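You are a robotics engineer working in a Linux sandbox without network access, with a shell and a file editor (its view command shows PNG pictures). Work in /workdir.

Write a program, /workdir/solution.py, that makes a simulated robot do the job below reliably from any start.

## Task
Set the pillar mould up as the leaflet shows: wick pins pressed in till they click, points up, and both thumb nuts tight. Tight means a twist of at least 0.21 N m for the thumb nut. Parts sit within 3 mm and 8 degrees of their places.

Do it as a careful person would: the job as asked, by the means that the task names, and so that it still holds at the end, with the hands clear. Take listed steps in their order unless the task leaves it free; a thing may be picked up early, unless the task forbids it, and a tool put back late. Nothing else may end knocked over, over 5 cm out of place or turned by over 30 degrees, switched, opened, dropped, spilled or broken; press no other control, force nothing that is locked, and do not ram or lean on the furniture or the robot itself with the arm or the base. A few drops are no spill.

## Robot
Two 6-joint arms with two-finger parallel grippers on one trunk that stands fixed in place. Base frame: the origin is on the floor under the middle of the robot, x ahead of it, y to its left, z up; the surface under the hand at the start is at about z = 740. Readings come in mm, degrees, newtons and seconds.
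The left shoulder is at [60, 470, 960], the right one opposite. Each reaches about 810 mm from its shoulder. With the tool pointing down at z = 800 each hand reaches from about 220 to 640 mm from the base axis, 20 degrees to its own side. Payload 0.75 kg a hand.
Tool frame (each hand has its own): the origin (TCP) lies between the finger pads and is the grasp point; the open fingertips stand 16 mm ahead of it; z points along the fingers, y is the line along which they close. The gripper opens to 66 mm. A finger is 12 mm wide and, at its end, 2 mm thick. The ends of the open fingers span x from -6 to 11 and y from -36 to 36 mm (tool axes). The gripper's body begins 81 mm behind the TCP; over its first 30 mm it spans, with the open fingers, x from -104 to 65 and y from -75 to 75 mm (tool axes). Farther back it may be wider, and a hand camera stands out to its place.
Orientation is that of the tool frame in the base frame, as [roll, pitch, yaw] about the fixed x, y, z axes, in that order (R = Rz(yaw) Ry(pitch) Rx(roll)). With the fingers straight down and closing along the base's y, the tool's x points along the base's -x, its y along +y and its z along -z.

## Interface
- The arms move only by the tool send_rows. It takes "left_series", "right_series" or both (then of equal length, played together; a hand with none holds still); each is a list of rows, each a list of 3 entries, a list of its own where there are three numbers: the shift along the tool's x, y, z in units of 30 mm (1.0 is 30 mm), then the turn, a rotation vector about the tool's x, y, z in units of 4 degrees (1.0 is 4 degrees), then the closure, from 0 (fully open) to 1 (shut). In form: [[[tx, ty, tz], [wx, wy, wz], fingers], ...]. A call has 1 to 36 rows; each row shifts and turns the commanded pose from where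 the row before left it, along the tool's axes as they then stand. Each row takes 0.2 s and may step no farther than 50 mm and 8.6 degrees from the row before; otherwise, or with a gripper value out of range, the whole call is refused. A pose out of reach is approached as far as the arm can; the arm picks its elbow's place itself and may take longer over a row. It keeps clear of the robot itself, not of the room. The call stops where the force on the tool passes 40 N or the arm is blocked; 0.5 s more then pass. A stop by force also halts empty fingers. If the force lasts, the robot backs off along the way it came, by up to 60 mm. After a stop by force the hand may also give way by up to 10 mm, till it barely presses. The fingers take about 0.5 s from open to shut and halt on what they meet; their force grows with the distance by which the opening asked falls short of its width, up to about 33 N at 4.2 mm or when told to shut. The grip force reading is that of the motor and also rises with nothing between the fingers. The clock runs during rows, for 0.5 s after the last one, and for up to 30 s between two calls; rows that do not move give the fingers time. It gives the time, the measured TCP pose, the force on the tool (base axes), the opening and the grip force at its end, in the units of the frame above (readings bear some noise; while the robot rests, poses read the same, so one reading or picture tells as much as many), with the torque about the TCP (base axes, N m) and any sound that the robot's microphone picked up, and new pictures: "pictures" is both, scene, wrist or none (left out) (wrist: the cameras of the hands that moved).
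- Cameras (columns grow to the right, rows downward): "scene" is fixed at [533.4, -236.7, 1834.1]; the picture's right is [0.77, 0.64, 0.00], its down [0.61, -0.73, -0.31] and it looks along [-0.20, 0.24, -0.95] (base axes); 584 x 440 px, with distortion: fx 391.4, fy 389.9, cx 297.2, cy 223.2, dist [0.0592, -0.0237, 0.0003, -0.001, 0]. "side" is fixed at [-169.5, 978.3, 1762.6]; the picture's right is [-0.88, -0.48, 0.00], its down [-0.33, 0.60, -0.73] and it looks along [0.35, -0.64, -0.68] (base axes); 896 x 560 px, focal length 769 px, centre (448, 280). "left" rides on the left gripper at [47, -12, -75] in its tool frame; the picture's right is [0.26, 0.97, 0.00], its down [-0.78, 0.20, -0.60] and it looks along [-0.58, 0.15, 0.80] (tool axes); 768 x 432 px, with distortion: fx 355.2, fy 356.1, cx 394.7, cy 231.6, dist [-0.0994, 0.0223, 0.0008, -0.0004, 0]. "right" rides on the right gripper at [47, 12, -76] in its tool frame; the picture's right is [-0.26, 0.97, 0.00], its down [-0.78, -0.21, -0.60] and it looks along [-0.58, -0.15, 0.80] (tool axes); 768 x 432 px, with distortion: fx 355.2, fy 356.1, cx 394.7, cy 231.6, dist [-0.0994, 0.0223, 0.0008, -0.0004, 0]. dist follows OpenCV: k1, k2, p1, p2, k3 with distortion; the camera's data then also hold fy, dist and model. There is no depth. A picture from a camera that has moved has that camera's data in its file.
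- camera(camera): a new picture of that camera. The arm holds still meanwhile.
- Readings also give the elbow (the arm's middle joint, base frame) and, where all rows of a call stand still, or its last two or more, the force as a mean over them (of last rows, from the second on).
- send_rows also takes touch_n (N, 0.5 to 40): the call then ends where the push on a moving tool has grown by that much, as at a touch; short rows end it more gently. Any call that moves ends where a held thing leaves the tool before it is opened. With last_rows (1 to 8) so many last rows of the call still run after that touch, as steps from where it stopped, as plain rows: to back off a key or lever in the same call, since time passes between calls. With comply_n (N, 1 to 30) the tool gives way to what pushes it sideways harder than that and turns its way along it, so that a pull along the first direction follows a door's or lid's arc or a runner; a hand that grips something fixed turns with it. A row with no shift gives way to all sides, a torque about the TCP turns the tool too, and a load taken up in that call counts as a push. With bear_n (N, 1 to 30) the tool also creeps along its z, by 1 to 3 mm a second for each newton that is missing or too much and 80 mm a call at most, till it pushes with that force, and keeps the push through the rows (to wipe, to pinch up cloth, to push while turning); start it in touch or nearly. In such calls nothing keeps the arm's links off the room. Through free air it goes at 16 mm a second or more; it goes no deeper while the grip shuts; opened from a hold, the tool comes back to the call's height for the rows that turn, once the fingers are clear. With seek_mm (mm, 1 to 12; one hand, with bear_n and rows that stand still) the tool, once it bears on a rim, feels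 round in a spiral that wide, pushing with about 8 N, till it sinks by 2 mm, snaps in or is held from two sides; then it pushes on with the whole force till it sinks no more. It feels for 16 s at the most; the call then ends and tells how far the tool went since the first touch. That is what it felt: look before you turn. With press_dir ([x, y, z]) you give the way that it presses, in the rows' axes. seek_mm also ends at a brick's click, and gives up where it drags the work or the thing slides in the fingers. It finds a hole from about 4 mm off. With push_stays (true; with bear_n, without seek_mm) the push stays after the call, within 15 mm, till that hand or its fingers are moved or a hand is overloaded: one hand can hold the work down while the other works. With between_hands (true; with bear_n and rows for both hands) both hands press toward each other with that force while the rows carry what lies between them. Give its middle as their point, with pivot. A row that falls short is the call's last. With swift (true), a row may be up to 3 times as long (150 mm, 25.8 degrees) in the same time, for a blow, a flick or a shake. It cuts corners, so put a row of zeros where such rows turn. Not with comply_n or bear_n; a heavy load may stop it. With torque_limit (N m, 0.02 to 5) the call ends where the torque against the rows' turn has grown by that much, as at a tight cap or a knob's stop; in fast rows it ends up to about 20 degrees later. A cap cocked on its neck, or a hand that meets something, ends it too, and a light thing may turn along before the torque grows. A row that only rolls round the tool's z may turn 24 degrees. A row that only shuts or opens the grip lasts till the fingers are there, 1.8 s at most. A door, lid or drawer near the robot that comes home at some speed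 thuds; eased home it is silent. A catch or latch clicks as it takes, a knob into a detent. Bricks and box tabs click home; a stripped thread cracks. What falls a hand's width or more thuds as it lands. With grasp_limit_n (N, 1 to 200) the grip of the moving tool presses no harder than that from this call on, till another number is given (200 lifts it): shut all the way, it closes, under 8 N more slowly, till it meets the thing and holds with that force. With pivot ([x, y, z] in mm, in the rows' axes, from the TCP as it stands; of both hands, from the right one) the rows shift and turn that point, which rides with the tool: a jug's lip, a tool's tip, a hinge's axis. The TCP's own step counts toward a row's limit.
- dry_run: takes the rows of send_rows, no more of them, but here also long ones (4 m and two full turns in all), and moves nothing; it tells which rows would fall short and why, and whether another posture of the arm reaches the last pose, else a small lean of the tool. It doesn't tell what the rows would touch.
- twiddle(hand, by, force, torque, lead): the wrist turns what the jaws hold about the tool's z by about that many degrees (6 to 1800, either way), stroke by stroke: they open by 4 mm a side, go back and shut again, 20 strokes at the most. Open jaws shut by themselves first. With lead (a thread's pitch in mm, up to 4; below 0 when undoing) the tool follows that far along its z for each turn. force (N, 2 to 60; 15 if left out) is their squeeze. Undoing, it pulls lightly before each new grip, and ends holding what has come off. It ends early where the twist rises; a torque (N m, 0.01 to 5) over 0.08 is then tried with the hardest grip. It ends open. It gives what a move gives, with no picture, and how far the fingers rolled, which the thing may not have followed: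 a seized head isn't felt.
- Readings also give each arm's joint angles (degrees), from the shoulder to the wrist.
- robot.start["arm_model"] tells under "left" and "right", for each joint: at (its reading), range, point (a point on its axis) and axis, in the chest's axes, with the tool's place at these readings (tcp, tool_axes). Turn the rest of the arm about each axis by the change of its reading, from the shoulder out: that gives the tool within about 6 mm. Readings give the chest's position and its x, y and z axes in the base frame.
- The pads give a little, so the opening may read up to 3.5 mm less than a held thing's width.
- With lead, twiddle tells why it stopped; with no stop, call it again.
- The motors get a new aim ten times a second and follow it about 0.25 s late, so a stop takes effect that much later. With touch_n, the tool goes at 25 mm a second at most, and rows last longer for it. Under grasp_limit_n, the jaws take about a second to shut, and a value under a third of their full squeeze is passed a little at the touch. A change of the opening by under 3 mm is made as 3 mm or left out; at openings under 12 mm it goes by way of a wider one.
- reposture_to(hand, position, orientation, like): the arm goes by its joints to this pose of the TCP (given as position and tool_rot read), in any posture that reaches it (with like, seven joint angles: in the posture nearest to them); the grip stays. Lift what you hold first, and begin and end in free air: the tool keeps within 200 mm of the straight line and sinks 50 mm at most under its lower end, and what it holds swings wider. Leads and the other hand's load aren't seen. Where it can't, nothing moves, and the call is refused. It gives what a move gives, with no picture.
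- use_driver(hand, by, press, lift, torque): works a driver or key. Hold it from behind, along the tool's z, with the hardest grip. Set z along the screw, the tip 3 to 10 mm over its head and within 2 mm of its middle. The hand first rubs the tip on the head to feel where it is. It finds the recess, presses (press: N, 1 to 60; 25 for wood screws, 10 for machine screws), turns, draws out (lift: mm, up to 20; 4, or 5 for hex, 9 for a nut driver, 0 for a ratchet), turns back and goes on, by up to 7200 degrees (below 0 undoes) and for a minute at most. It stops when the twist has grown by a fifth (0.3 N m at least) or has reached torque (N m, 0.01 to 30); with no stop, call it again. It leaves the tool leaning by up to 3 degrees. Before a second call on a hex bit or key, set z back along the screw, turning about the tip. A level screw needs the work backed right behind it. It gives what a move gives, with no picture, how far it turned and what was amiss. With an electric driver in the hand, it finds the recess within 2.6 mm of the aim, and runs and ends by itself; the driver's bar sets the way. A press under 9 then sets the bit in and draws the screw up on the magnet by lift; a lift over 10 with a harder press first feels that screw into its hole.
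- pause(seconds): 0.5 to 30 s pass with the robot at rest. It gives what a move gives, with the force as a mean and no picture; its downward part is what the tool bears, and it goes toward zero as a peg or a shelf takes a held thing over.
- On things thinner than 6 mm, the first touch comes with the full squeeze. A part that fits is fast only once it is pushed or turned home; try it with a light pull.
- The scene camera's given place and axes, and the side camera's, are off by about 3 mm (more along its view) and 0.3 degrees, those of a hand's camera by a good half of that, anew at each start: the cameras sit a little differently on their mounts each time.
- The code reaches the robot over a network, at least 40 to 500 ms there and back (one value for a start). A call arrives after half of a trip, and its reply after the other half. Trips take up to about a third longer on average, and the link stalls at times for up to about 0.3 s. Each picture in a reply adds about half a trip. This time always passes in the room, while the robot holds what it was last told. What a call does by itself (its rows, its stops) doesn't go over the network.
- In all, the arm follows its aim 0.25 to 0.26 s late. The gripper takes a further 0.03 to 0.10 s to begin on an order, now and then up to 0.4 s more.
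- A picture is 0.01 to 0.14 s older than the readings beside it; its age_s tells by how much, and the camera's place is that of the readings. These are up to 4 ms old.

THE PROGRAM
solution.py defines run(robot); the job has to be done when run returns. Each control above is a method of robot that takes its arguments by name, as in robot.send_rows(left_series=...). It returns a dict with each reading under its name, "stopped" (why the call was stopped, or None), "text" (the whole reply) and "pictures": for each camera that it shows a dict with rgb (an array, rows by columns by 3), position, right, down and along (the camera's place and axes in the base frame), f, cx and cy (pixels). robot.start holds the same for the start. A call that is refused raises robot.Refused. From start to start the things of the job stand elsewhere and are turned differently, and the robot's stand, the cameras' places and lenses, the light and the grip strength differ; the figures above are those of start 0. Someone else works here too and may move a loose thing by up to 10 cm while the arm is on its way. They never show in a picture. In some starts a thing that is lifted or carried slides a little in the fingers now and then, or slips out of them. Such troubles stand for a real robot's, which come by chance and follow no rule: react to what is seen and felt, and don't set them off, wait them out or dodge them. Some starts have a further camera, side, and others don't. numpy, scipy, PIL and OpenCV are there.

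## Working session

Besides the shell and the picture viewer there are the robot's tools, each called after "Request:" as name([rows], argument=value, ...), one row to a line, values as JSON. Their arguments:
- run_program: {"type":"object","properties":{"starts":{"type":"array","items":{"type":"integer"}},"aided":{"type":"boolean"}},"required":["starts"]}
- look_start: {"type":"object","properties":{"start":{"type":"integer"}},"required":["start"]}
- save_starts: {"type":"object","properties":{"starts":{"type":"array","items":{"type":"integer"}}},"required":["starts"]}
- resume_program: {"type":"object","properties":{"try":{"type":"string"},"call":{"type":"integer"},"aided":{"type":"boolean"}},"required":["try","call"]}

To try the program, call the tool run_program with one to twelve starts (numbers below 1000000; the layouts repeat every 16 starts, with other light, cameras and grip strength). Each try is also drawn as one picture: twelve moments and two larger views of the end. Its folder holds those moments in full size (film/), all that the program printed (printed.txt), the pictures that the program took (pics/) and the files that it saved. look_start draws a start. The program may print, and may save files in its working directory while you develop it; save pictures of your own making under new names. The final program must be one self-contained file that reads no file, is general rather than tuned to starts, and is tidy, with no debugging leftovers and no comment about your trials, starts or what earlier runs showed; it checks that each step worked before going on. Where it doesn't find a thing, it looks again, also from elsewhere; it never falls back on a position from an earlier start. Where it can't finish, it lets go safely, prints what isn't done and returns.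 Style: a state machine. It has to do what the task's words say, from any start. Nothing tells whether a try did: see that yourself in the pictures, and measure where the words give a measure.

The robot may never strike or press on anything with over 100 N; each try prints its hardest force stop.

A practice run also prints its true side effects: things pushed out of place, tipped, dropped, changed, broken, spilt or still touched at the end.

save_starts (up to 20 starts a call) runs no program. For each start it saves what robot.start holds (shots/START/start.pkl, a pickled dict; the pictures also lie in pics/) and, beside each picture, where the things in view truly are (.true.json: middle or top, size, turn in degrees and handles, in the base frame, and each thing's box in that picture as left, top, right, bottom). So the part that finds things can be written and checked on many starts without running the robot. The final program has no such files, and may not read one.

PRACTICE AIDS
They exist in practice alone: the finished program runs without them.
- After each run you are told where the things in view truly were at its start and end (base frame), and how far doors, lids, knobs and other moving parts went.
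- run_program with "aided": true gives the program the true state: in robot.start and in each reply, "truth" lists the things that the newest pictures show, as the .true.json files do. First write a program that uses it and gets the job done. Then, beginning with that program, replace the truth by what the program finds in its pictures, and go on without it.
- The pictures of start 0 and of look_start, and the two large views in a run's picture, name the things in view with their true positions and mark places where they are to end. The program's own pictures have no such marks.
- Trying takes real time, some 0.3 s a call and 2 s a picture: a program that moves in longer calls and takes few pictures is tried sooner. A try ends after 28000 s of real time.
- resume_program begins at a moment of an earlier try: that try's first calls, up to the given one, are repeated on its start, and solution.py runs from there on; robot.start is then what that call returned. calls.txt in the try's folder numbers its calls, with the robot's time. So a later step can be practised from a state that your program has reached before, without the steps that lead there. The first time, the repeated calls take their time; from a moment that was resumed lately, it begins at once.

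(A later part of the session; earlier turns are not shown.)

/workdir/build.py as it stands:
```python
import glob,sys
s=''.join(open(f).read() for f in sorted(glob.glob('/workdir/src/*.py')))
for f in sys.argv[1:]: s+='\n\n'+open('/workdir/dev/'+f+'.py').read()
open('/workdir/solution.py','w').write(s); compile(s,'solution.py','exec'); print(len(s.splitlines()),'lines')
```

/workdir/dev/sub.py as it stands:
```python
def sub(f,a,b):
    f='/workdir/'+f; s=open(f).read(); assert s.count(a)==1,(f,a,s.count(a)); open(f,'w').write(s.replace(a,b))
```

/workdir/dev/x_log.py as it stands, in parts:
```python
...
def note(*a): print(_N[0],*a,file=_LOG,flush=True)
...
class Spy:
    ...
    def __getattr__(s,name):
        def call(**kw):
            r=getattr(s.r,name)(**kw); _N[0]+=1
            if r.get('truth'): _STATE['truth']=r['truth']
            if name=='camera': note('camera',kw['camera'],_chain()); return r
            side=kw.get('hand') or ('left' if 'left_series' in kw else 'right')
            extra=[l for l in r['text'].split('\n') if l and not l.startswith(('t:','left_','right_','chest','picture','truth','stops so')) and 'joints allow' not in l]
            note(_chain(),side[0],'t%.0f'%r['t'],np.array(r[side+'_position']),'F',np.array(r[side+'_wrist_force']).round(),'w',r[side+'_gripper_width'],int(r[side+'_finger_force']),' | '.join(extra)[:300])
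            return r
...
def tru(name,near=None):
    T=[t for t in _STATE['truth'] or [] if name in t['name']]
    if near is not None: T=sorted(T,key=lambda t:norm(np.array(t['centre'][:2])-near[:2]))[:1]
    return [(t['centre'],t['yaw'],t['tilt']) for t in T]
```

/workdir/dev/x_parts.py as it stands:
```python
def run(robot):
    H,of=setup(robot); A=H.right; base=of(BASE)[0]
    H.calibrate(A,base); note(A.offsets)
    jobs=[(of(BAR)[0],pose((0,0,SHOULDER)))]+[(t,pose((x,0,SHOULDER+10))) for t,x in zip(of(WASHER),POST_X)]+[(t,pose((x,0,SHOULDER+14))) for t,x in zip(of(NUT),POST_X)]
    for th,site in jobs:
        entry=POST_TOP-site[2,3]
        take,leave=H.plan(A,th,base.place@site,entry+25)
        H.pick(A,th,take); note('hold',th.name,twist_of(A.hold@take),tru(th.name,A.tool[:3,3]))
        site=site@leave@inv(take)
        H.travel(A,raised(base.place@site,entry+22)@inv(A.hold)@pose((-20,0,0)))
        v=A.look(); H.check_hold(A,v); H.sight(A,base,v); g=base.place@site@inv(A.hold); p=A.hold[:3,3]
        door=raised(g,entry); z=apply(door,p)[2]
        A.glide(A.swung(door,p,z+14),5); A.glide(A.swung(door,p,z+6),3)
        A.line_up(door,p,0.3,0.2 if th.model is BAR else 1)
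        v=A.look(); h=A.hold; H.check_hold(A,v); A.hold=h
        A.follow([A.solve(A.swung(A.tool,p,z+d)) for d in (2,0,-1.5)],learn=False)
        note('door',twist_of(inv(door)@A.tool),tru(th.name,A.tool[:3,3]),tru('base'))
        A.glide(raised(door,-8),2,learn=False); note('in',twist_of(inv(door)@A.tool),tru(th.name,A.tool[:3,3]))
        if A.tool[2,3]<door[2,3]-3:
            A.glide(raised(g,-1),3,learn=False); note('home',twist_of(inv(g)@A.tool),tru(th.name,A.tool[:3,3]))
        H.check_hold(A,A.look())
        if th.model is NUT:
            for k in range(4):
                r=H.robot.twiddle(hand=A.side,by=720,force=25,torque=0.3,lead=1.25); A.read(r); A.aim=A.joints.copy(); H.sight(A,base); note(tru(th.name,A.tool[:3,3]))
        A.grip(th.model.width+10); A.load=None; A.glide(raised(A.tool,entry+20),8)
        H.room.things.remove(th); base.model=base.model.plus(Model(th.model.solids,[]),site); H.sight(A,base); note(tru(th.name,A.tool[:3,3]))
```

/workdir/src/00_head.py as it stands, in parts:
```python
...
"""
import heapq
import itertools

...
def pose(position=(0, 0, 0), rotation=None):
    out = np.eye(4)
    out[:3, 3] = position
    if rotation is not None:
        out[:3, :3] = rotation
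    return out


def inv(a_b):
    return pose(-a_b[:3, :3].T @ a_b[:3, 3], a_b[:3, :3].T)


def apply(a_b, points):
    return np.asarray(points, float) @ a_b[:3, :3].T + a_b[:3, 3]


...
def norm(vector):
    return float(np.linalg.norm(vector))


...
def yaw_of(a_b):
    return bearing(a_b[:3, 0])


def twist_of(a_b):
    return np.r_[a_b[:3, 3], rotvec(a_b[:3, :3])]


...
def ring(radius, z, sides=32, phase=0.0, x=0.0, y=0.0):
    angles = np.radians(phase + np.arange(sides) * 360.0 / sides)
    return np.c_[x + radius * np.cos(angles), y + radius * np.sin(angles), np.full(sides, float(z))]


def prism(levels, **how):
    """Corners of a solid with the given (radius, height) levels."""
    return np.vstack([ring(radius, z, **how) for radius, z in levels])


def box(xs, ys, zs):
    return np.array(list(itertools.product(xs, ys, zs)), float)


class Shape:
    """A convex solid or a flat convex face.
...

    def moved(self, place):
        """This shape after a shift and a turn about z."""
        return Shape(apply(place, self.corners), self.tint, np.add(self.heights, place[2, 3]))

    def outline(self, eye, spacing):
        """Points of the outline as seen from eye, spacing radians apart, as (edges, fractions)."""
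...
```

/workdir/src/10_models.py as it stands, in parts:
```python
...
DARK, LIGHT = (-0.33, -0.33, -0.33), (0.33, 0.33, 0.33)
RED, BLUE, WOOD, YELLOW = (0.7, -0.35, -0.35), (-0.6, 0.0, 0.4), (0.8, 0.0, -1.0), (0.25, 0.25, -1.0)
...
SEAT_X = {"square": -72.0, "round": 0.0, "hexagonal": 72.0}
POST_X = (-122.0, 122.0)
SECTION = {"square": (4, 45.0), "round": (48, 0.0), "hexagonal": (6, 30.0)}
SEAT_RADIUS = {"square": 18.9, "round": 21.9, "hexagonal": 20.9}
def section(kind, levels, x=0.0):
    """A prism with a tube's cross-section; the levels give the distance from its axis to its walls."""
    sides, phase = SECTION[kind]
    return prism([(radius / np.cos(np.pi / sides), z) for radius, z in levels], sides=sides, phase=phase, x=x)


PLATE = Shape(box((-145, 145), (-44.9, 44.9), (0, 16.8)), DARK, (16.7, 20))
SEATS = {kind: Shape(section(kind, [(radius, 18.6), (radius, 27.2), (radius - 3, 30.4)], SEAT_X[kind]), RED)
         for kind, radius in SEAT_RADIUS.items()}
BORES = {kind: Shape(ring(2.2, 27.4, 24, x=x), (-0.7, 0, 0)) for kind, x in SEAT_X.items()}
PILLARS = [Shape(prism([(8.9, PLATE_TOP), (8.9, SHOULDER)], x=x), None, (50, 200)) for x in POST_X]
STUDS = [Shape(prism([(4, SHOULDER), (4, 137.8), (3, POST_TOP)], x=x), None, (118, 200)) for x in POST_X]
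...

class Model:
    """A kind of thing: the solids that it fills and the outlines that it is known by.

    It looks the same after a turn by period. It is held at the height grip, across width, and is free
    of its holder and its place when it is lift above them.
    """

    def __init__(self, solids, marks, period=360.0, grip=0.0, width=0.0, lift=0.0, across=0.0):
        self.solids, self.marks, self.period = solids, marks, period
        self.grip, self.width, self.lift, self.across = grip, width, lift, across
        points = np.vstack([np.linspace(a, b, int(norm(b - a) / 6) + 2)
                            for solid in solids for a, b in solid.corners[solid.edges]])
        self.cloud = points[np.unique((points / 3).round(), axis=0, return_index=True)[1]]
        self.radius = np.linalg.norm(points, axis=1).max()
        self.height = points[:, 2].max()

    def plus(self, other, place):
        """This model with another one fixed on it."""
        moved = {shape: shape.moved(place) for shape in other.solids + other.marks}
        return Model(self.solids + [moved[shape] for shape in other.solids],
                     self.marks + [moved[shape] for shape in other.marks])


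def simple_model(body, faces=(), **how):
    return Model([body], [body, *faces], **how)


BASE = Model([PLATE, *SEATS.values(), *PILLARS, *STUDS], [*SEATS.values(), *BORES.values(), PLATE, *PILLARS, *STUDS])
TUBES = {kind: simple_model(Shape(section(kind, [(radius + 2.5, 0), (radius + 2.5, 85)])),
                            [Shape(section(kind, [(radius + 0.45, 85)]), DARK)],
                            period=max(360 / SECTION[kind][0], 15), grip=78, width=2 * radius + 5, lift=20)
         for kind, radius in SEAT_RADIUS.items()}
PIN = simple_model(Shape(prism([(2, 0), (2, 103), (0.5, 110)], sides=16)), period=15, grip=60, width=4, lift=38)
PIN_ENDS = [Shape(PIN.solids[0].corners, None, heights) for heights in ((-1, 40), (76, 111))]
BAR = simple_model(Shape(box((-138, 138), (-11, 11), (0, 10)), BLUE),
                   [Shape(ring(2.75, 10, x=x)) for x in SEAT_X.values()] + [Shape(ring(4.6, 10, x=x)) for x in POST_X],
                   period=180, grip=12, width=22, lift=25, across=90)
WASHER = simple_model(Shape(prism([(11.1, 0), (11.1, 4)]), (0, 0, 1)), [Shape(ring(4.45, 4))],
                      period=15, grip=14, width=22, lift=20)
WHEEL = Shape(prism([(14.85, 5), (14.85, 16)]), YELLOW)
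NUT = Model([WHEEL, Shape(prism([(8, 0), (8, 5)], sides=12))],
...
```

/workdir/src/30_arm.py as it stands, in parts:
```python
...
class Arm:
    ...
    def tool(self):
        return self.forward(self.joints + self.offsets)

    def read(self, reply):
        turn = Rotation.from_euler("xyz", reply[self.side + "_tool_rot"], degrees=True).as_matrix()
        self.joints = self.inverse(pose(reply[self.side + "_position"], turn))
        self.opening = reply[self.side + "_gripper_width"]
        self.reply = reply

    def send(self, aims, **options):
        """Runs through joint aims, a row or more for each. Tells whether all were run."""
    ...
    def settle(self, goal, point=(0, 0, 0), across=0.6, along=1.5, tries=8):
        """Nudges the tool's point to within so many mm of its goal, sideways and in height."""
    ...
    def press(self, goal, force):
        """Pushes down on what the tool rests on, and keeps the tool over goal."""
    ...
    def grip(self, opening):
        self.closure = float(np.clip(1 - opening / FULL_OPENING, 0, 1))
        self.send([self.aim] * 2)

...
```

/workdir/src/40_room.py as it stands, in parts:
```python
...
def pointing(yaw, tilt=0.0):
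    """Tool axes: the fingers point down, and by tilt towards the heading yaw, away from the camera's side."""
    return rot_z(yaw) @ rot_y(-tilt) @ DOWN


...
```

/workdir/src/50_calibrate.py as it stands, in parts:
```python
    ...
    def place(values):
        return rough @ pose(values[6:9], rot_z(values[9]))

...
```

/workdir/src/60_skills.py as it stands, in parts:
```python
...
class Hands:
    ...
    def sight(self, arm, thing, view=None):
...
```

```bash
cd /workdir && python3 - <<'E'
import sys; sys.path.insert(0,'dev')
from sub import sub
sub('dev/x_log.py',"""'w',r[side""","""'T',r[side+'_wrist_torque'][2],'w',r[side""")
sub('dev/x_parts.py',"""            for k in range(4):
                r=H.robot.twiddle(hand=A.side,by=720,force=25,torque=0.3,lead=1.25); A.read(r); A.aim=A.joints.copy(); H.sight(A,base); note(tru(th.name,A.tool[:3,3]))
""","""            def roll(to,**k):
                n=int(abs(to*A.mirror-A.joints[5])/8)+1
                return A.send(list(A.aim+np.outer(np.linspace(0,to*A.mirror-A.joints[5],n+1)[1:],[0,0,0,0,0,1])),**k)
            total=0
            for k in range(10):
                a=A.joints[5]; A.press(A.tool,1)
                for to in np.arange(150,a+10,-100)[::-1]:
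                    ok=roll(to,torque_limit=0.15); note('  roll',A.joints[5],A.aim[5],A.reply['right_wrist_torque'])
                    if not ok: break
                total+=A.joints[5]-a
                if not ok:
                    for j in range(14):
                        A.send([A.aim+[0,0,0,0,0,1.5]]*3); note('   creep',A.joints[5],A.aim[5],A.reply['right_wrist_torque'],tru(th.name,A.tool[:3,3]),tru('base'))
                    A.send([A.joints])
                A.grip(44); A.load=None; th.place=A.tool@A.hold; th.foot=th.place[2,3]; roll(-150); H.sight(A,th)
                note('total',total,twist_of(inv(A.tool)@th.place)[:3],tru(th.name,A.tool[:3,3]),tru('base'))
                if not ok: break
                A.settle(pose(th.position+(0,0,16),pointing(yaw_of(A.tool)+180)),across=0.4); A.grip(0); A.hold=inv(A.tool)@th.place
""")
E
python3 build.py x_layouts x_log x_setup x_parts
```

```text
977 lines
```

Request:
run_program(starts=[7], aided=true)

```text
start 7: the program ran to its end; ended at 743 s after 391 calls; force stops 0; side effects: none; picture: runs/019_start7/film.png
truly, at the start (base frame, mm): mould base middle [363.0, -176.0, 809.0], turned -12.0 degrees; square mould tube middle [275.0, -4.0, 782.0], turned 62.0 degrees; round mould tube middle [248.0, 365.0, 782.0], turned -74.0 degrees; hexagonal mould tube middle [467.0, -5.0, 782.0], turned -89.0 degrees; bridge bar middle [396.0, -424.0, 771.0], turned -75.0 degrees; washer middle [293.0, -367.0, 764.0], turned -75.0 degrees; washer middle [307.0, -420.0, 764.0], turned -75.0 degrees; wick pin middle [392.0, 224.0, 803.0], turned -109.0 degrees; wick pin middle [375.0, 177.0, 803.0], turned -109.0 degrees; wick pin middle [359.0, 130.0, 803.0], turned -109.0 degrees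; thumb nut middle [320.0, -472.0, 770.0], turned -75.0 degrees; thumb nut middle [334.0, -524.0, 770.0], turned -75.0 degrees; pin block middle [377.0, 177.0, 757.0], turned -109.0 degrees; parts board middle [352.0, -436.0, 753.0], turned -75.0 degrees; leaflet middle [702.0, -116.0, 873.0], turned -105.0 degrees
truly, at the end (base frame, mm): mould base middle [363.0, -176.0, 809.0], turned -12.0 degrees; square mould tube middle [275.0, -4.0, 782.0], turned 62.0 degrees; round mould tube middle [248.0, 365.0, 782.0], turned -74.0 degrees; hexagonal mould tube middle [467.0, -5.0, 782.0], turned -89.0 degrees; bridge bar middle [364.0, -175.0, 848.0], turned -12.0 degrees; washer middle [244.0, -149.0, 855.0], turned -117.0 degrees; washer middle [482.0, -201.0, 855.0], turned -57.0 degrees; wick pin middle [392.0, 224.0, 803.0], turned -109.0 degrees; wick pin middle [375.0, 177.0, 803.0], turned -109.0 degrees; wick pin middle [359.0, 130.0, 803.0], turned -109.0 degrees; thumb nut middle [244.0, -150.0, 865.0], turned -86.0 degrees; thumb nut middle [482.0, -201.0, 865.0], turned 162.0 degrees; leaflet middle [702.0, -116.0, 873.0], turned -105.0 degrees; parts board middle [353.0, -436.0, 753.0], turned -75.0 degrees; pin block middle [377.0, 177.0, 757.0], turned -109.0 degrees
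```

```bash
cd /workdir && cut -c1-230 runs/019_start7/log.txt | sed -n '/hold thumb/,$p' | grep -v "<pick\|camera\|nudge\|  r t" | head -90
```

```text
89 hold thumb nut [ 0.43  0.   -0.64 -0.    0.18  0.  ] [([323.0, -472.0, 793.0], -76.0, 1)]
90 travel<travel r t161 [ 270.1 -158.2  913.9] F [ -7. -11.  -3.] T 0.0 w 28.3 32 
91    fit check_hold 0.80 111 d [ 0.2  0.   0.3  0.4 -0.5 -0. ]
91    fit sight 0.99 176 d [-1.3  0.6  0.7  0.1  0.1 -0.1]
92 glide r t163 [ 249.8 -146.7  912. ] F [ 8. 14. -2.] T 0.07 w 28.3 33 
93 glide r t165 [ 247.  -148.4  900.1] F [1. 2. 5.] T 0.01 w 28.3 33 
97    fit check_hold 0.80 109 d [ 0.2  0.2 -0.2  0.  -0.  -0. ]
98 door [-0.38 -0.01  1.71 -0.39  0.34  0.13] [([244.0, -150.0, 886.0], -57.0, 1)] [([363.0, -176.0, 809.0], -12.0, 0)]
99 glide r t172 [ 246.4 -149.1  885.5] F [1. 1. 4.] T 0.0 w 28.3 32 
99 in [-0.65 -0.35  9.34  0.22  0.12  0.17] [([244.0, -151.0, 878.0], -57.0, 2)]
100 glide r t174 [ 246.3 -148.4  879.4] F [-0. -0. 24.] T -0.02 w 28.3 33 
100 home [-0.35  0.31 -6.06 -0.18 -0.   -0.1 ] [([244.0, -151.0, 872.0], -57.0, 0)]
101    fit check_hold 0.85 115 d [-0.2 -0.2  0.5 -1.2  1.2  0. ]
102 press r t175 [ 246.2 -148.5  879.2] F [-1. -2. 10.] T 0.05 w 28.1 33 
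103 roll r t178 [ 245.5 -149.1  879. ] F [ 0.  1. 14.] T 0.01 w 28.1 33 
103   roll 149.5849151763942 149.71457215246664 [0.07, 0.01, 0.01]
104 grip r t180 [ 245.3 -149.1  879. ] F [1. 0. 1.] T 0.02 w 44.2 0 
105 roll r t188 [ 246.4 -150.   875.7] F [-2. -4.  1.] T -0.01 w 44.2 0 
106 roll r t189 [ 246.5 -150.2  875.6] F [-3. -6.  1.] T -0.02 w 44.2 0 
107    fit sight 0.79 130 d [-0.6  0.1  1.6  0.  -0.1  0.5]
107 total 78.30822305467571 [-0.27 -2.23  9.65] [([244.0, -151.0, 872.0], -135.0, 0)] [([363.0, -176.0, 809.0], -12.0, 0)]
113 grip r t196 [ 245.5 -148.   882.2] F [-3. -5.  0.] T 0.01 w 28.3 32 
114 press r t197 [ 245.5 -148.1  882.2] F [-0. -1. 10.] T -0.06 w 28.3 33 
115 roll r t202 [ 245.3 -148.7  881.8] F [-4. -5.  5.] T 0.08 w 28.3 32 
115   roll -50.24945604169456 -50.00567520641289 [0.22, -0.04, 0.08]
116 roll r t205 [ 244.8 -148.4  881.5] F [ 1. -1.  7.] T -0.02 w 28.3 33 
116   roll 49.796169636374145 50.24378083528167 [-0.11, 0.34, -0.02]
117 roll r t208 [ 245.1 -147.9  881.2] F [-4. -5.  5.] T 0.11 w 28.3 32 
117   roll 149.88690172308452 150.4476111989075 [0.11, 0.08, 0.11]
118 grip r t210 [ 245.2 -147.9  881.2] F [-1.  0.  1.] T 0.03 w 44.2 0 
119 roll r t218 [ 244.9 -149.   879.1] F [-1. -2.  2.] T -0.07 w 44.2 0 
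120 roll r t219 [ 245.2 -149.1  879. ] F [-2. -5.  3.] T -0.05 w 44.2 0 
121    fit sight 0.77 119 d [ 0.1 -0.3 -0.  -0.1 -0.   0.1]
121 total 376.71892163193934 [ 0.34 -0.98 14.01] [([244.0, -151.0, 871.0], -74.0, 0)] [([363.0, -176.0, 809.0], -12.0, 0)]
125 grip r t224 [ 245.  -148.3  881.9] F [-1.  1. -1.] T 0.08 w 28.3 32 
126 press r t225 [ 245.  -148.3  881.8] F [ 0. -1.  6.] T 0.02 w 28.3 33 
127 roll r t228 [ 245.2 -148.1  881.5] F [-1.  1.  6.] T 0.05 w 28.3 33 
127   roll -50.25845583372947 -49.81508145972643 [-0.13, -0.03, 0.05]
128 roll r t232 [ 245.3 -148.3  881.1] F [-1. -4.  5.] T -0.02 w 28.3 33 
128   roll 50.10286345829358 50.44337437400304 [0.16, -0.11, -0.02]
129 roll r t236 [ 245.1 -148.4  880.7] F [-0.  0.  7.] T -0.01 w 28.3 32 
129   roll 149.99506579767015 150.34051091570947 [-0.12, 0.19, -0.01]
130 grip r t237 [ 245.1 -148.4  880.7] F [-0.  1.  1.] T 0.01 w 44.2 0 
131 roll r t245 [ 245.1 -149.7  878.9] F [-2. -3.  1.] T -0.02 w 44.2 0 
132 roll r t246 [ 244.9 -149.6  878.8] F [-0.  2.  3.] T 0.03 w 44.2 0 
133    fit sight 0.78 107 d [ 0.1  0.   0.2 -0.   0.  -1. ]
133 total 676.4636714282998 [ 0.93 -1.   14.83] [([244.0, -150.0, 870.0], -14.0, 0)] [([363.0, -176.0, 809.0], -12.0, 0)]
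136 grip r t250 [ 245.2 -148.3  878.8] F [-0.  1.  5.] T 0.04 w 28.3 33 
137 press r t251 [ 245.1 -148.3  878.8] F [-3. -5.  7.] T -0.01 w 28.3 33 
138 roll r t255 [ 245.2 -148.2  878.4] F [-3. -4.  5.] T 0.03 w 28.3 32 
138   roll -50.32567501819637 -49.93977138046904 [0.32, -0.16, 0.03]
139 roll r t259 [ 245.1 -148.3  878. ] F [-4. -6.  4.] T 0.09 w 28.3 33 
139   roll 50.031463721357795 50.385903637727324 [0.48, -0.16, 0.09]
140 roll r t262 [ 245.1 -148.2  877.5] F [-1. -2.  6.] T 0.02 w 28.3 33 
140   roll 150.2262764266554 150.35443991636953 [0.19, 0.01, 0.02]
141 grip r t264 [ 245.1 -148.3  877.5] F [-0.  1.  0.] T 0.0 w 44.2 0 
142 roll r t272 [ 245.2 -148.9  876.2] F [0. 0. 4.] T -0.06 w 44.2 0 
143 roll r t273 [ 245.5 -149.1  876.1] F [-2. -4.  2.] T -0.03 w 44.2 0 
144    fit sight 0.87 111 d [ 0.1 -0.1  0.3 -0.   0.   0.7]
144 total 976.510072339522 [ 0.12 -1.25 13.13] [([244.0, -150.0, 869.0], 46.0, 0)] [([363.0, -176.0, 809.0], -12.0, 0)]
152 grip r t282 [ 245.3 -147.7  879.6] F [4. 7. 1.] T 0.03 w 28.3 33 
153 press r t283 [ 245.3 -147.8  879.7] F [-3. -4.  8.] T 0.01 w 28.3 32 
154 roll r t287 [ 245.3 -147.9  879.2] F [-3. -8.  4.] T 0.01 w 28.3 32 
154   roll -50.43001310129463 -49.89570776861132 [0.42, -0.25, 0.01]
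155 roll r t293 [ 245.2 -147.9  878.4] F [ 2.  3. 14.] T 0.06 w 28.3 32 
155   roll 49.97602004156286 50.53430533268332 [-0.43, 0.08, 0.06]
156 roll r t296 [ 245.2 -147.8  877.9] F [-3. -4.  3.] T 0.08 w 28.3 32 
156   roll 149.72647475481622 150.55828529112046 [0.24, -0.49, 0.08]
157 grip r t298 [ 245.1 -147.7  877.9] F [0. 1. 1.] T 0.01 w 44.2 0 
158 roll r t306 [ 244.5 -148.5  875.8] F [-0. -4.  3.] T -0.07 w 44.2 0 
159 roll r t307 [ 244.7 -148.7  875.7] F [-1. -2.  2.] T -0.06 w 44.2 0 
160    fit sight 0.77 100 d [ 0.  -0.3  0.5  0.   0.  -0.8]
160 total 1275.6915820423405 [ 0.78 -0.75 13.99] [([244.0, -150.0, 868.0], 105.0, 0)] [([363.0, -175.0, 809.0], -12.0, 0)]
166 grip r t314 [ 244.9 -147.7  878.5] F [-0.  2. -1.] T 0.0 w 28.3 32 
167 press r t315 [ 244.9 -147.6  878.5] F [-0. -1.  9.] T -0.04 w 28.3 33 
168 roll r t319 [ 245.  -147.4  878.1] F [-1. -3.  8.] T 0.0 w 28.3 33 
168   roll -50.212630266817236 -49.75511516861104 [-0.09, -0.02, 0.0]
169 roll r t323 [ 245.2 -147.7  877.6] F [-1. -1.  6.] T -0.01 w 28.3 32 
169   roll 49.881049923384126 50.45751509820619 [-0.17, -0.03, -0.01]
170 roll r t327 [ 245.  -147.8  877.1] F [-2. -2.  3.] T 0.05 w 28.3 33 
170   roll 149.8049846073211 150.57646517482206 [0.31, -0.29, 0.05]
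171 grip r t329 [ 245.  -147.8  877.1] F [-0.  1.  0.] T 0.01 w 44.2 0 
172 roll r t337 [ 244.9 -148.6  874.7] F [2. 4. 3.] T -0.04 w 44.2 0 
173 roll r t338 [ 244.8 -149.3  874.8] F [-4. -7.  0.] T 0.03 w 44.2 0 
174    fit sight 0.78 101 d [-0.3 -0.1  0.4  0.  -0.  -2. ]
174 total 1574.082363276532 [ 0.94 -1.49 13.99] [([244.0, -150.0, 867.0], 166.0, 0)] [([363.0, -175.0, 809.0], -12.0, 0)]
183 grip r t348 [ 244.7 -147.8  877.8] F [3. 5. 0.] T -0.03 w 28.3 33 
184 press r t350 [ 244.8 -147.8  877.8] F [ 1. -0.  8.] T -0.05 w 28.3 33 
185 roll r t354 [ 244.9 -147.5  877.5] F [2. 2. 8.] T 0.01 w 28.3 32 
185   roll -50.009395176275845 -49.554518033248655 [-0.19, 0.05, 0.01]
```

```bash
cd /workdir && cut -c1-230 runs/019_start7/log.txt | sed -n '/^185/,$p' | grep  "creep\|total\|stopped\|heard\|  roll " | sed -E 's/([0-9]\.[0-9]{2})[0-9]+/\1/g' | head -90
```

```text
185   roll -50.00 -49.55 [-0.19, 0.05, 0.01]
186   roll 49.46 50.45 [-0.3, -0.11, 0.08]
187   roll 150.03 150.98 [0.14, -0.33, 0.03]
191 total 1873.77 [ 1.3  -1.27 15.31] [([244.0, -150.0, 866.0], -134.0, 0)] [([363.0, -176.0, 809.0], -12.0, 0)]
196   roll -50.63 -49.54 [0.03, -0.06, 0.02]
197   roll 49.74 51.08 [-0.05, -0.27, 0.12]
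198   roll 148.99 151.33 [-0.27, 0.14, 0.28]
202 total 2172.45 [ 1.21 -0.69 12.97] [([244.0, -150.0, 865.0], -73.0, 0)] [([363.0, -176.0, 809.0], -12.0, 0)]
213 roll r t414 [ 245.4 -147.4  875.4] F [1. 4. 2.] T -0.3 w 28.3 32 stopped in row 3 (right hand): the torque grew by the amount asked; the commanded pose is now the measured one
213   roll -143.75 -143.75 [-0.3, 0.04, -0.3]
214    creep -143.98 -142.25 [0.31, 0.11, 0.02] [([244.0, -150.0, 865.0], -81.0, 0)] [([363.0, -175.0, 809.0], -12.0, 0)]
215    creep -143.77 -140.75 [-0.29, 0.12, 0.28] [([244.0, -150.0, 865.0], -81.0, 0)] [([363.0, -175.0, 809.0], -12.0, 0)]
216    creep -142.32 -139.25 [-0.16, 0.2, 0.36] [([244.0, -150.0, 865.0], -81.0, 0)] [([363.0, -175.0, 809.0], -12.0, 0)]
217    creep -141.29 -137.75 [-0.03, 0.13, 0.41] [([244.0, -150.0, 865.0], -82.0, 0)] [([363.0, -175.0, 809.0], -12.0, 0)]
218    creep -139.67 -136.25 [-0.09, 0.08, 0.45] [([244.0, -150.0, 865.0], -82.0, 0)] [([363.0, -175.0, 809.0], -12.0, 0)]
219    creep -138.45 -134.75 [0.01, 0.05, 0.45] [([244.0, -150.0, 865.0], -83.0, 0)] [([363.0, -175.0, 809.0], -12.0, 0)]
220    creep -136.81 -133.25 [-0.11, -0.02, 0.46] [([244.0, -150.0, 865.0], -83.0, 0)] [([363.0, -175.0, 809.0], -12.0, 0)]
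221    creep -135.29 -131.75 [-0.07, 0.06, 0.48] [([244.0, -150.0, 865.0], -84.0, 0)] [([363.0, -175.0, 809.0], -12.0, 0)]
222    creep -134.07 -130.25 [-0.43, -0.04, 0.54] [([244.0, -150.0, 865.0], -84.0, 0)] [([363.0, -175.0, 809.0], -12.0, 0)]
223    creep -132.25 -128.75 [-0.07, 0.02, 0.48] [([244.0, -150.0, 865.0], -85.0, 0)] [([363.0, -175.0, 809.0], -12.0, 0)]
224    creep -130.91 -127.25 [-0.49, 0.04, 0.53] [([244.0, -150.0, 865.0], -85.0, 0)] [([363.0, -175.0, 809.0], -12.0, 0)]
225    creep -128.97 -125.75 [-0.15, 0.18, 0.42] [([244.0, -150.0, 865.0], -86.0, 0)] [([363.0, -175.0, 809.0], -12.0, 0)]
226    creep -127.85 -124.25 [0.39, -0.17, 0.49] [([244.0, -150.0, 865.0], -86.0, 0)] [([363.0, -176.0, 810.0], -12.0, 0)]
227    creep -126.33 -122.75 [-0.41, 0.07, 0.46] [([244.0, -150.0, 865.0], -86.0, 0)] [([363.0, -176.0, 809.0], -12.0, 0)]
231 total 2175.69 [-2.87 -0.66 16.63] [([244.0, -150.0, 865.0], -86.0, 0)] [([363.0, -176.0, 809.0], -12.0, 0)]
267   roll 149.61 151.33 [0.07, 0.07, -0.01]
271 total 105.39 [-2.91 -2.35 16.76] [([482.0, -201.0, 873.0], -174.0, 0)] [([363.0, -176.0, 809.0], -12.0, 0)]
276   roll -50.67 -48.71 [0.02, -0.1, 0.04]
277   roll 50.37 51.95 [0.11, -0.09, 0.02]
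278   roll 149.58 151.58 [0.2, -0.28, 0.04]
282 total 403.94 [ 1.85 -1.52 12.16] [([482.0, -201.0, 871.0], -112.0, 0)] [([363.0, -176.0, 809.0], -12.0, 0)]
293   roll -50.73 -48.68 [-0.06, 0.16, 0.01]
294   roll 50.14 52.05 [0.1, 0.16, 0.08]
295   roll 149.86 151.90 [0.04, -0.05, 0.08]
299 total 702.99 [ 1.23 -0.64 11.29] [([482.0, -201.0, 870.0], -50.0, 0)] [([363.0, -175.0, 809.0], -12.0, 0)]
305   roll -50.21 -48.77 [-0.07, 0.19, 0.0]
306   roll 49.76 51.43 [0.14, -0.14, 0.03]
307   roll 150.32 151.67 [0.3, -0.35, 0.02]
311 total 1002.09 [ 2.17 -1.3  11.91] [([482.0, -201.0, 869.0], 14.0, 0)] [([363.0, -176.0, 809.0], -12.0, 0)]
316   roll -50.75 -48.77 [0.29, -0.49, 0.05]
317   roll 50.08 51.97 [0.22, -0.29, 0.04]
318   roll 150.04 151.89 [-0.1, 0.1, 0.01]
322 total 1301.98 [ 1.35 -0.81 11.62] [([482.0, -201.0, 868.0], 76.0, 0)] [([363.0, -175.0, 809.0], -12.0, 0)]
331   roll -51.00 -48.86 [-0.29, 0.07, 0.05]
332   roll 50.16 52.14 [-0.25, -0.17, 0.1]
333   roll 150.14 151.97 [0.08, -0.32, 0.07]
337 total 1601.48 [ 1.66 -1.32 11.85] [([482.0, -201.0, 867.0], 136.0, 0)] [([363.0, -176.0, 809.0], -12.0, 0)]
342   roll -50.67 -48.93 [-0.02, 0.18, 0.06]
343   roll 49.96 51.73 [0.56, -0.36, 0.05]
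344   roll 149.79 151.76 [0.09, 0.07, 0.05]
348 total 1900.83 [ 1.81 -0.87 11.9 ] [([482.0, -201.0, 866.0], -163.0, 0)] [([363.0, -176.0, 809.0], -12.0, 0)]
359   roll -50.48 -48.50 [0.12, 0.0, 0.06]
360   roll 49.91 51.98 [0.43, -0.35, 0.07]
361   roll 149.63 152.06 [-0.06, -0.51, 0.09]
365 total 2199.82 [ 1.12 -0.91 12.72] [([482.0, -201.0, 865.0], -102.0, 0)] [([363.0, -176.0, 809.0], -12.0, 0)]
370 roll r t716 [ 482.8 -199.2  872.2] F [8. 5. 3.] T -0.22 w 28.3 33 stopped in row 12 (right hand): the torque grew by the amount asked; the commanded pose is now the measured one
370   roll -67.74 -67.74 [-0.29, 0.17, -0.22]
371    creep -68.05 -66.24 [-0.16, 0.05, 0.08] [([482.0, -201.0, 865.0], 176.0, 0)] [([363.0, -176.0, 809.0], -12.0, 0)]
372    creep -67.24 -64.74 [-0.07, 0.11, 0.25] [([482.0, -201.0, 865.0], 175.0, 0)] [([363.0, -176.0, 809.0], -12.0, 0)]
373    creep -65.81 -63.24 [-0.07, 0.13, 0.27] [([482.0, -201.0, 865.0], 174.0, 0)] [([363.0, -176.0, 809.0], -12.0, 0)]
374    creep -64.11 -61.74 [-0.09, 0.24, 0.29] [([482.0, -201.0, 865.0], 172.0, 0)] [([363.0, -176.0, 809.0], -12.0, 0)]
375    creep -62.95 -60.24 [-0.13, 0.21, 0.31] [([482.0, -201.0, 865.0], 171.0, 0)] [([363.0, -176.0, 809.0], -12.0, 0)]
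376    creep -61.45 -58.74 [-0.04, 0.29, 0.36] [([482.0, -201.0, 865.0], 170.0, 0)] [([363.0, -176.0, 809.0], -12.0, 0)]
377    creep -59.92 -57.24 [-0.1, 0.35, 0.38] [([482.0, -201.0, 865.0], 168.0, 0)] [([363.0, -176.0, 809.0], -12.0, 0)]
378    creep -58.43 -55.74 [0.05, 0.13, 0.38] [([482.0, -201.0, 865.0], 167.0, 0)] [([363.0, -176.0, 809.0], -12.0, 0)]
379    creep -57.10 -54.24 [-0.06, 0.31, 0.44] [([482.0, -201.0, 865.0], 166.0, 0)] [([363.0, -176.0, 809.0], -12.0, 0)]
380    creep -55.91 -52.74 [-0.02, 0.24, 0.45] [([482.0, -201.0, 865.0], 166.0, 0)] [([363.0, -176.0, 809.0], -12.0, 0)]
381    creep -54.28 -51.24 [0.05, 0.11, 0.49] [([482.0, -201.0, 865.0], 164.0, 0)] [([363.0, -176.0, 809.0], -12.0, 0)]
382    creep -52.78 -49.74 [0.08, 0.18, 0.54] [([482.0, -201.0, 865.0], 164.0, 0)] [([363.0, -176.0, 809.0], -12.0, 0)]
383    creep -51.33 -48.24 [0.23, -0.06, 0.5] [([482.0, -201.0, 865.0], 163.0, 0)] [([363.0, -176.0, 809.0], -12.0, 0)]
384    creep -49.84 -46.74 [0.23, -0.11, 0.55] [([482.0, -201.0, 865.0], 162.0, 0)] [([363.0, -176.0, 809.0], -12.0, 0)]
388 total 2281.13 [-1.64  0.22 16.45] [([482.0, -201.0, 865.0], 162.0, 0)] [([363.0, -176.0, 809.0], -12.0, 0)]
```

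```bash
cd /workdir && python3 - <<'E'
import sys; sys.path.insert(0,'dev')
from sub import sub
sub('src/00_head.py','''    def moved(self, place):
        """This shape after a shift and a turn about z."""
        return Shape(apply(place, self.corners), self.tint, np.add(self.heights, place[2, 3]))

''','')
sub('src/00_head.py','import heapq\n','import enum\n')
s=open('src/10_models.py').read()
s=s[:s.index('class Model:')]+'''class Model:
    """A kind of thing: the solids that it fills and the outlines that it is known by.

    It looks the same after a turn by period.
    """

    def __init__(self, name, solids, marks, period=360.0):
        self.name, self.solids, self.marks, self.period = name, solids, marks, period
        points = np.vstack([np.linspace(a, b, int(norm(b - a) / 6) + 2)
                            for solid in solids for a, b in solid.corners[solid.edges]])
        self.cloud = points[np.unique((points / 3).round(), axis=0, return_index=True)[1]]
        self.radius = np.linalg.norm(points, axis=1).max()
        self.height = points[:, 2].max()


class Part(Model):
    """A kind of part that goes onto the base.

    It is held at the height grip, across width, by a tool that leans by up to tilt, and comes free of its holder
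    at lift. It is brought down from hover above its site, and at entry it meets its guide, which forgives leeway.
    """

    def __init__(self, name, solids, faces, period, grip, width, tilt, lift, hover, entry, leeway):
        super().__init__(name, solids, solids[:1] + faces, period)
        self.grip, self.width, self.tilt, self.lift = grip, width, tilt, lift
        self.hover, self.entry, self.leeway = hover, entry, leeway


BASE = Model("base", [PLATE, *SEATS.values(), *PILLARS, *STUDS], [*SEATS.values(), *BORES.values(), PLATE, *PILLARS, *STUDS])
TUBES = {kind: Part(kind + " tube", [Shape(section(kind, [(radius + 2.5, 0), (radius + 2.5, 85)]))],
                    [Shape(section(kind, [(radius + 0.45, 85)]), DARK)], period=max(360 / SECTION[kind][0], 15),
                    grip=78, width=2 * radius + 5, tilt=0, lift=20, hover=122, entry=11, leeway=3)
         for kind, radius in SEAT_RADIUS.items()}
PIN = Part("wick pin", [Shape(prism([(2, 0), (2, 103), (0.5, 110)], sides=16))], [],
           period=15, grip=60, width=4, tilt=15, lift=38, hover=84, entry=10.5, leeway=2)
PIN_ENDS = [Shape(PIN.solids[0].corners, None, heights) for heights in ((-1, 40), (76, 111))]
BAR = Part("bridge bar", [Shape(box((-138, 138), (-11, 11), (0, 10)), BLUE)],
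           [Shape(ring(2.75, 10, x=x)) for x in SEAT_X.values()] + [Shape(ring(4.6, 10, x=x)) for x in POST_X],
           period=180, grip=12, width=22, tilt=15, lift=25, hover=60, entry=35.5, leeway=1.3)
WASHER = Part("washer", [Shape(prism([(11.1, 0), (11.1, 4)]))], [Shape(ring(4.45, 4))],
              period=15, grip=14, width=22, tilt=25, lift=20, hover=66, entry=25.5, leeway=1.3)
NUT = Part("thumb nut", [Shape(prism([(14.85, 5), (14.85, 16)]), YELLOW), Shape(prism([(8, 0), (8, 5)], sides=12))],
           [Shape(ring(4.2, 16))], period=15, grip=16, width=29, tilt=25, lift=22, hover=58, entry=14.5, leeway=1.1)
NUT_START, NUT_HOME = 124.5, 117.5
PIN_X = (-50.0, 0.0, 50.0)
BRICK = Shape(box((-79.8, 79.8), (-24.7, 24.7), (0, 34)), WOOD)
BLOCK = Model("pin block", [BRICK], [BRICK] + [Shape(ring(4, 34, x=x), DARK) for x in PIN_X], 180)
PLANK = Shape(box((-110, 110), (-75, 75), (0, 12)), WOOD)
PEG_X = {WASHER: (-81.0, -27.0), NUT: (27.0, 81.0)}
BOARD = Model("parts board", [PLANK] + [Shape(box((x - 8, x + 8), (15, 72), (12, 26))) for x in (-95, 95)]
              + [Shape(prism([(6, 12), (6, 22)], sides=8, x=x, y=-40)) for xs in PEG_X.values() for x in xs], [PLANK])
LEAFLET = Model("leaflet", [Shape(np.vstack([box((-210, 210), (-97, 97), [0]), box((-210, 210), (70, 97), [265])]))], [])
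STOCK = {BLOCK: [(PIN, (x, 0, 8)) for x in PIN_X],
         BOARD: [(BAR, (0, 45, 26))] + [(part, (x, -40, 22)) for part, xs in PEG_X.items() for x in xs]}
'''
open('src/10_models.py','w').write(s)
E
grep -n "across" src/10_models.py src/60_skills.py | head; grep -n "SECTION =" src/10_models.py
```

```text
src/10_models.py:59:    It is held at the height grip, across width, by a tool that leans by up to tilt, and comes free of its holder
src/60_skills.py:14:    axes = pointing(model.across + 90 + turn, tilt)
src/60_skills.py:67:        arm.settle(above, across=1.5, along=3)
src/60_skills.py:71:        arm.settle(thing.place @ grasp, across=0.7, along=1.0)
20:SECTION = {"square": (4, 45.0), "round": (48, 0.0), "hexagonal": (6, 30.0)}
```

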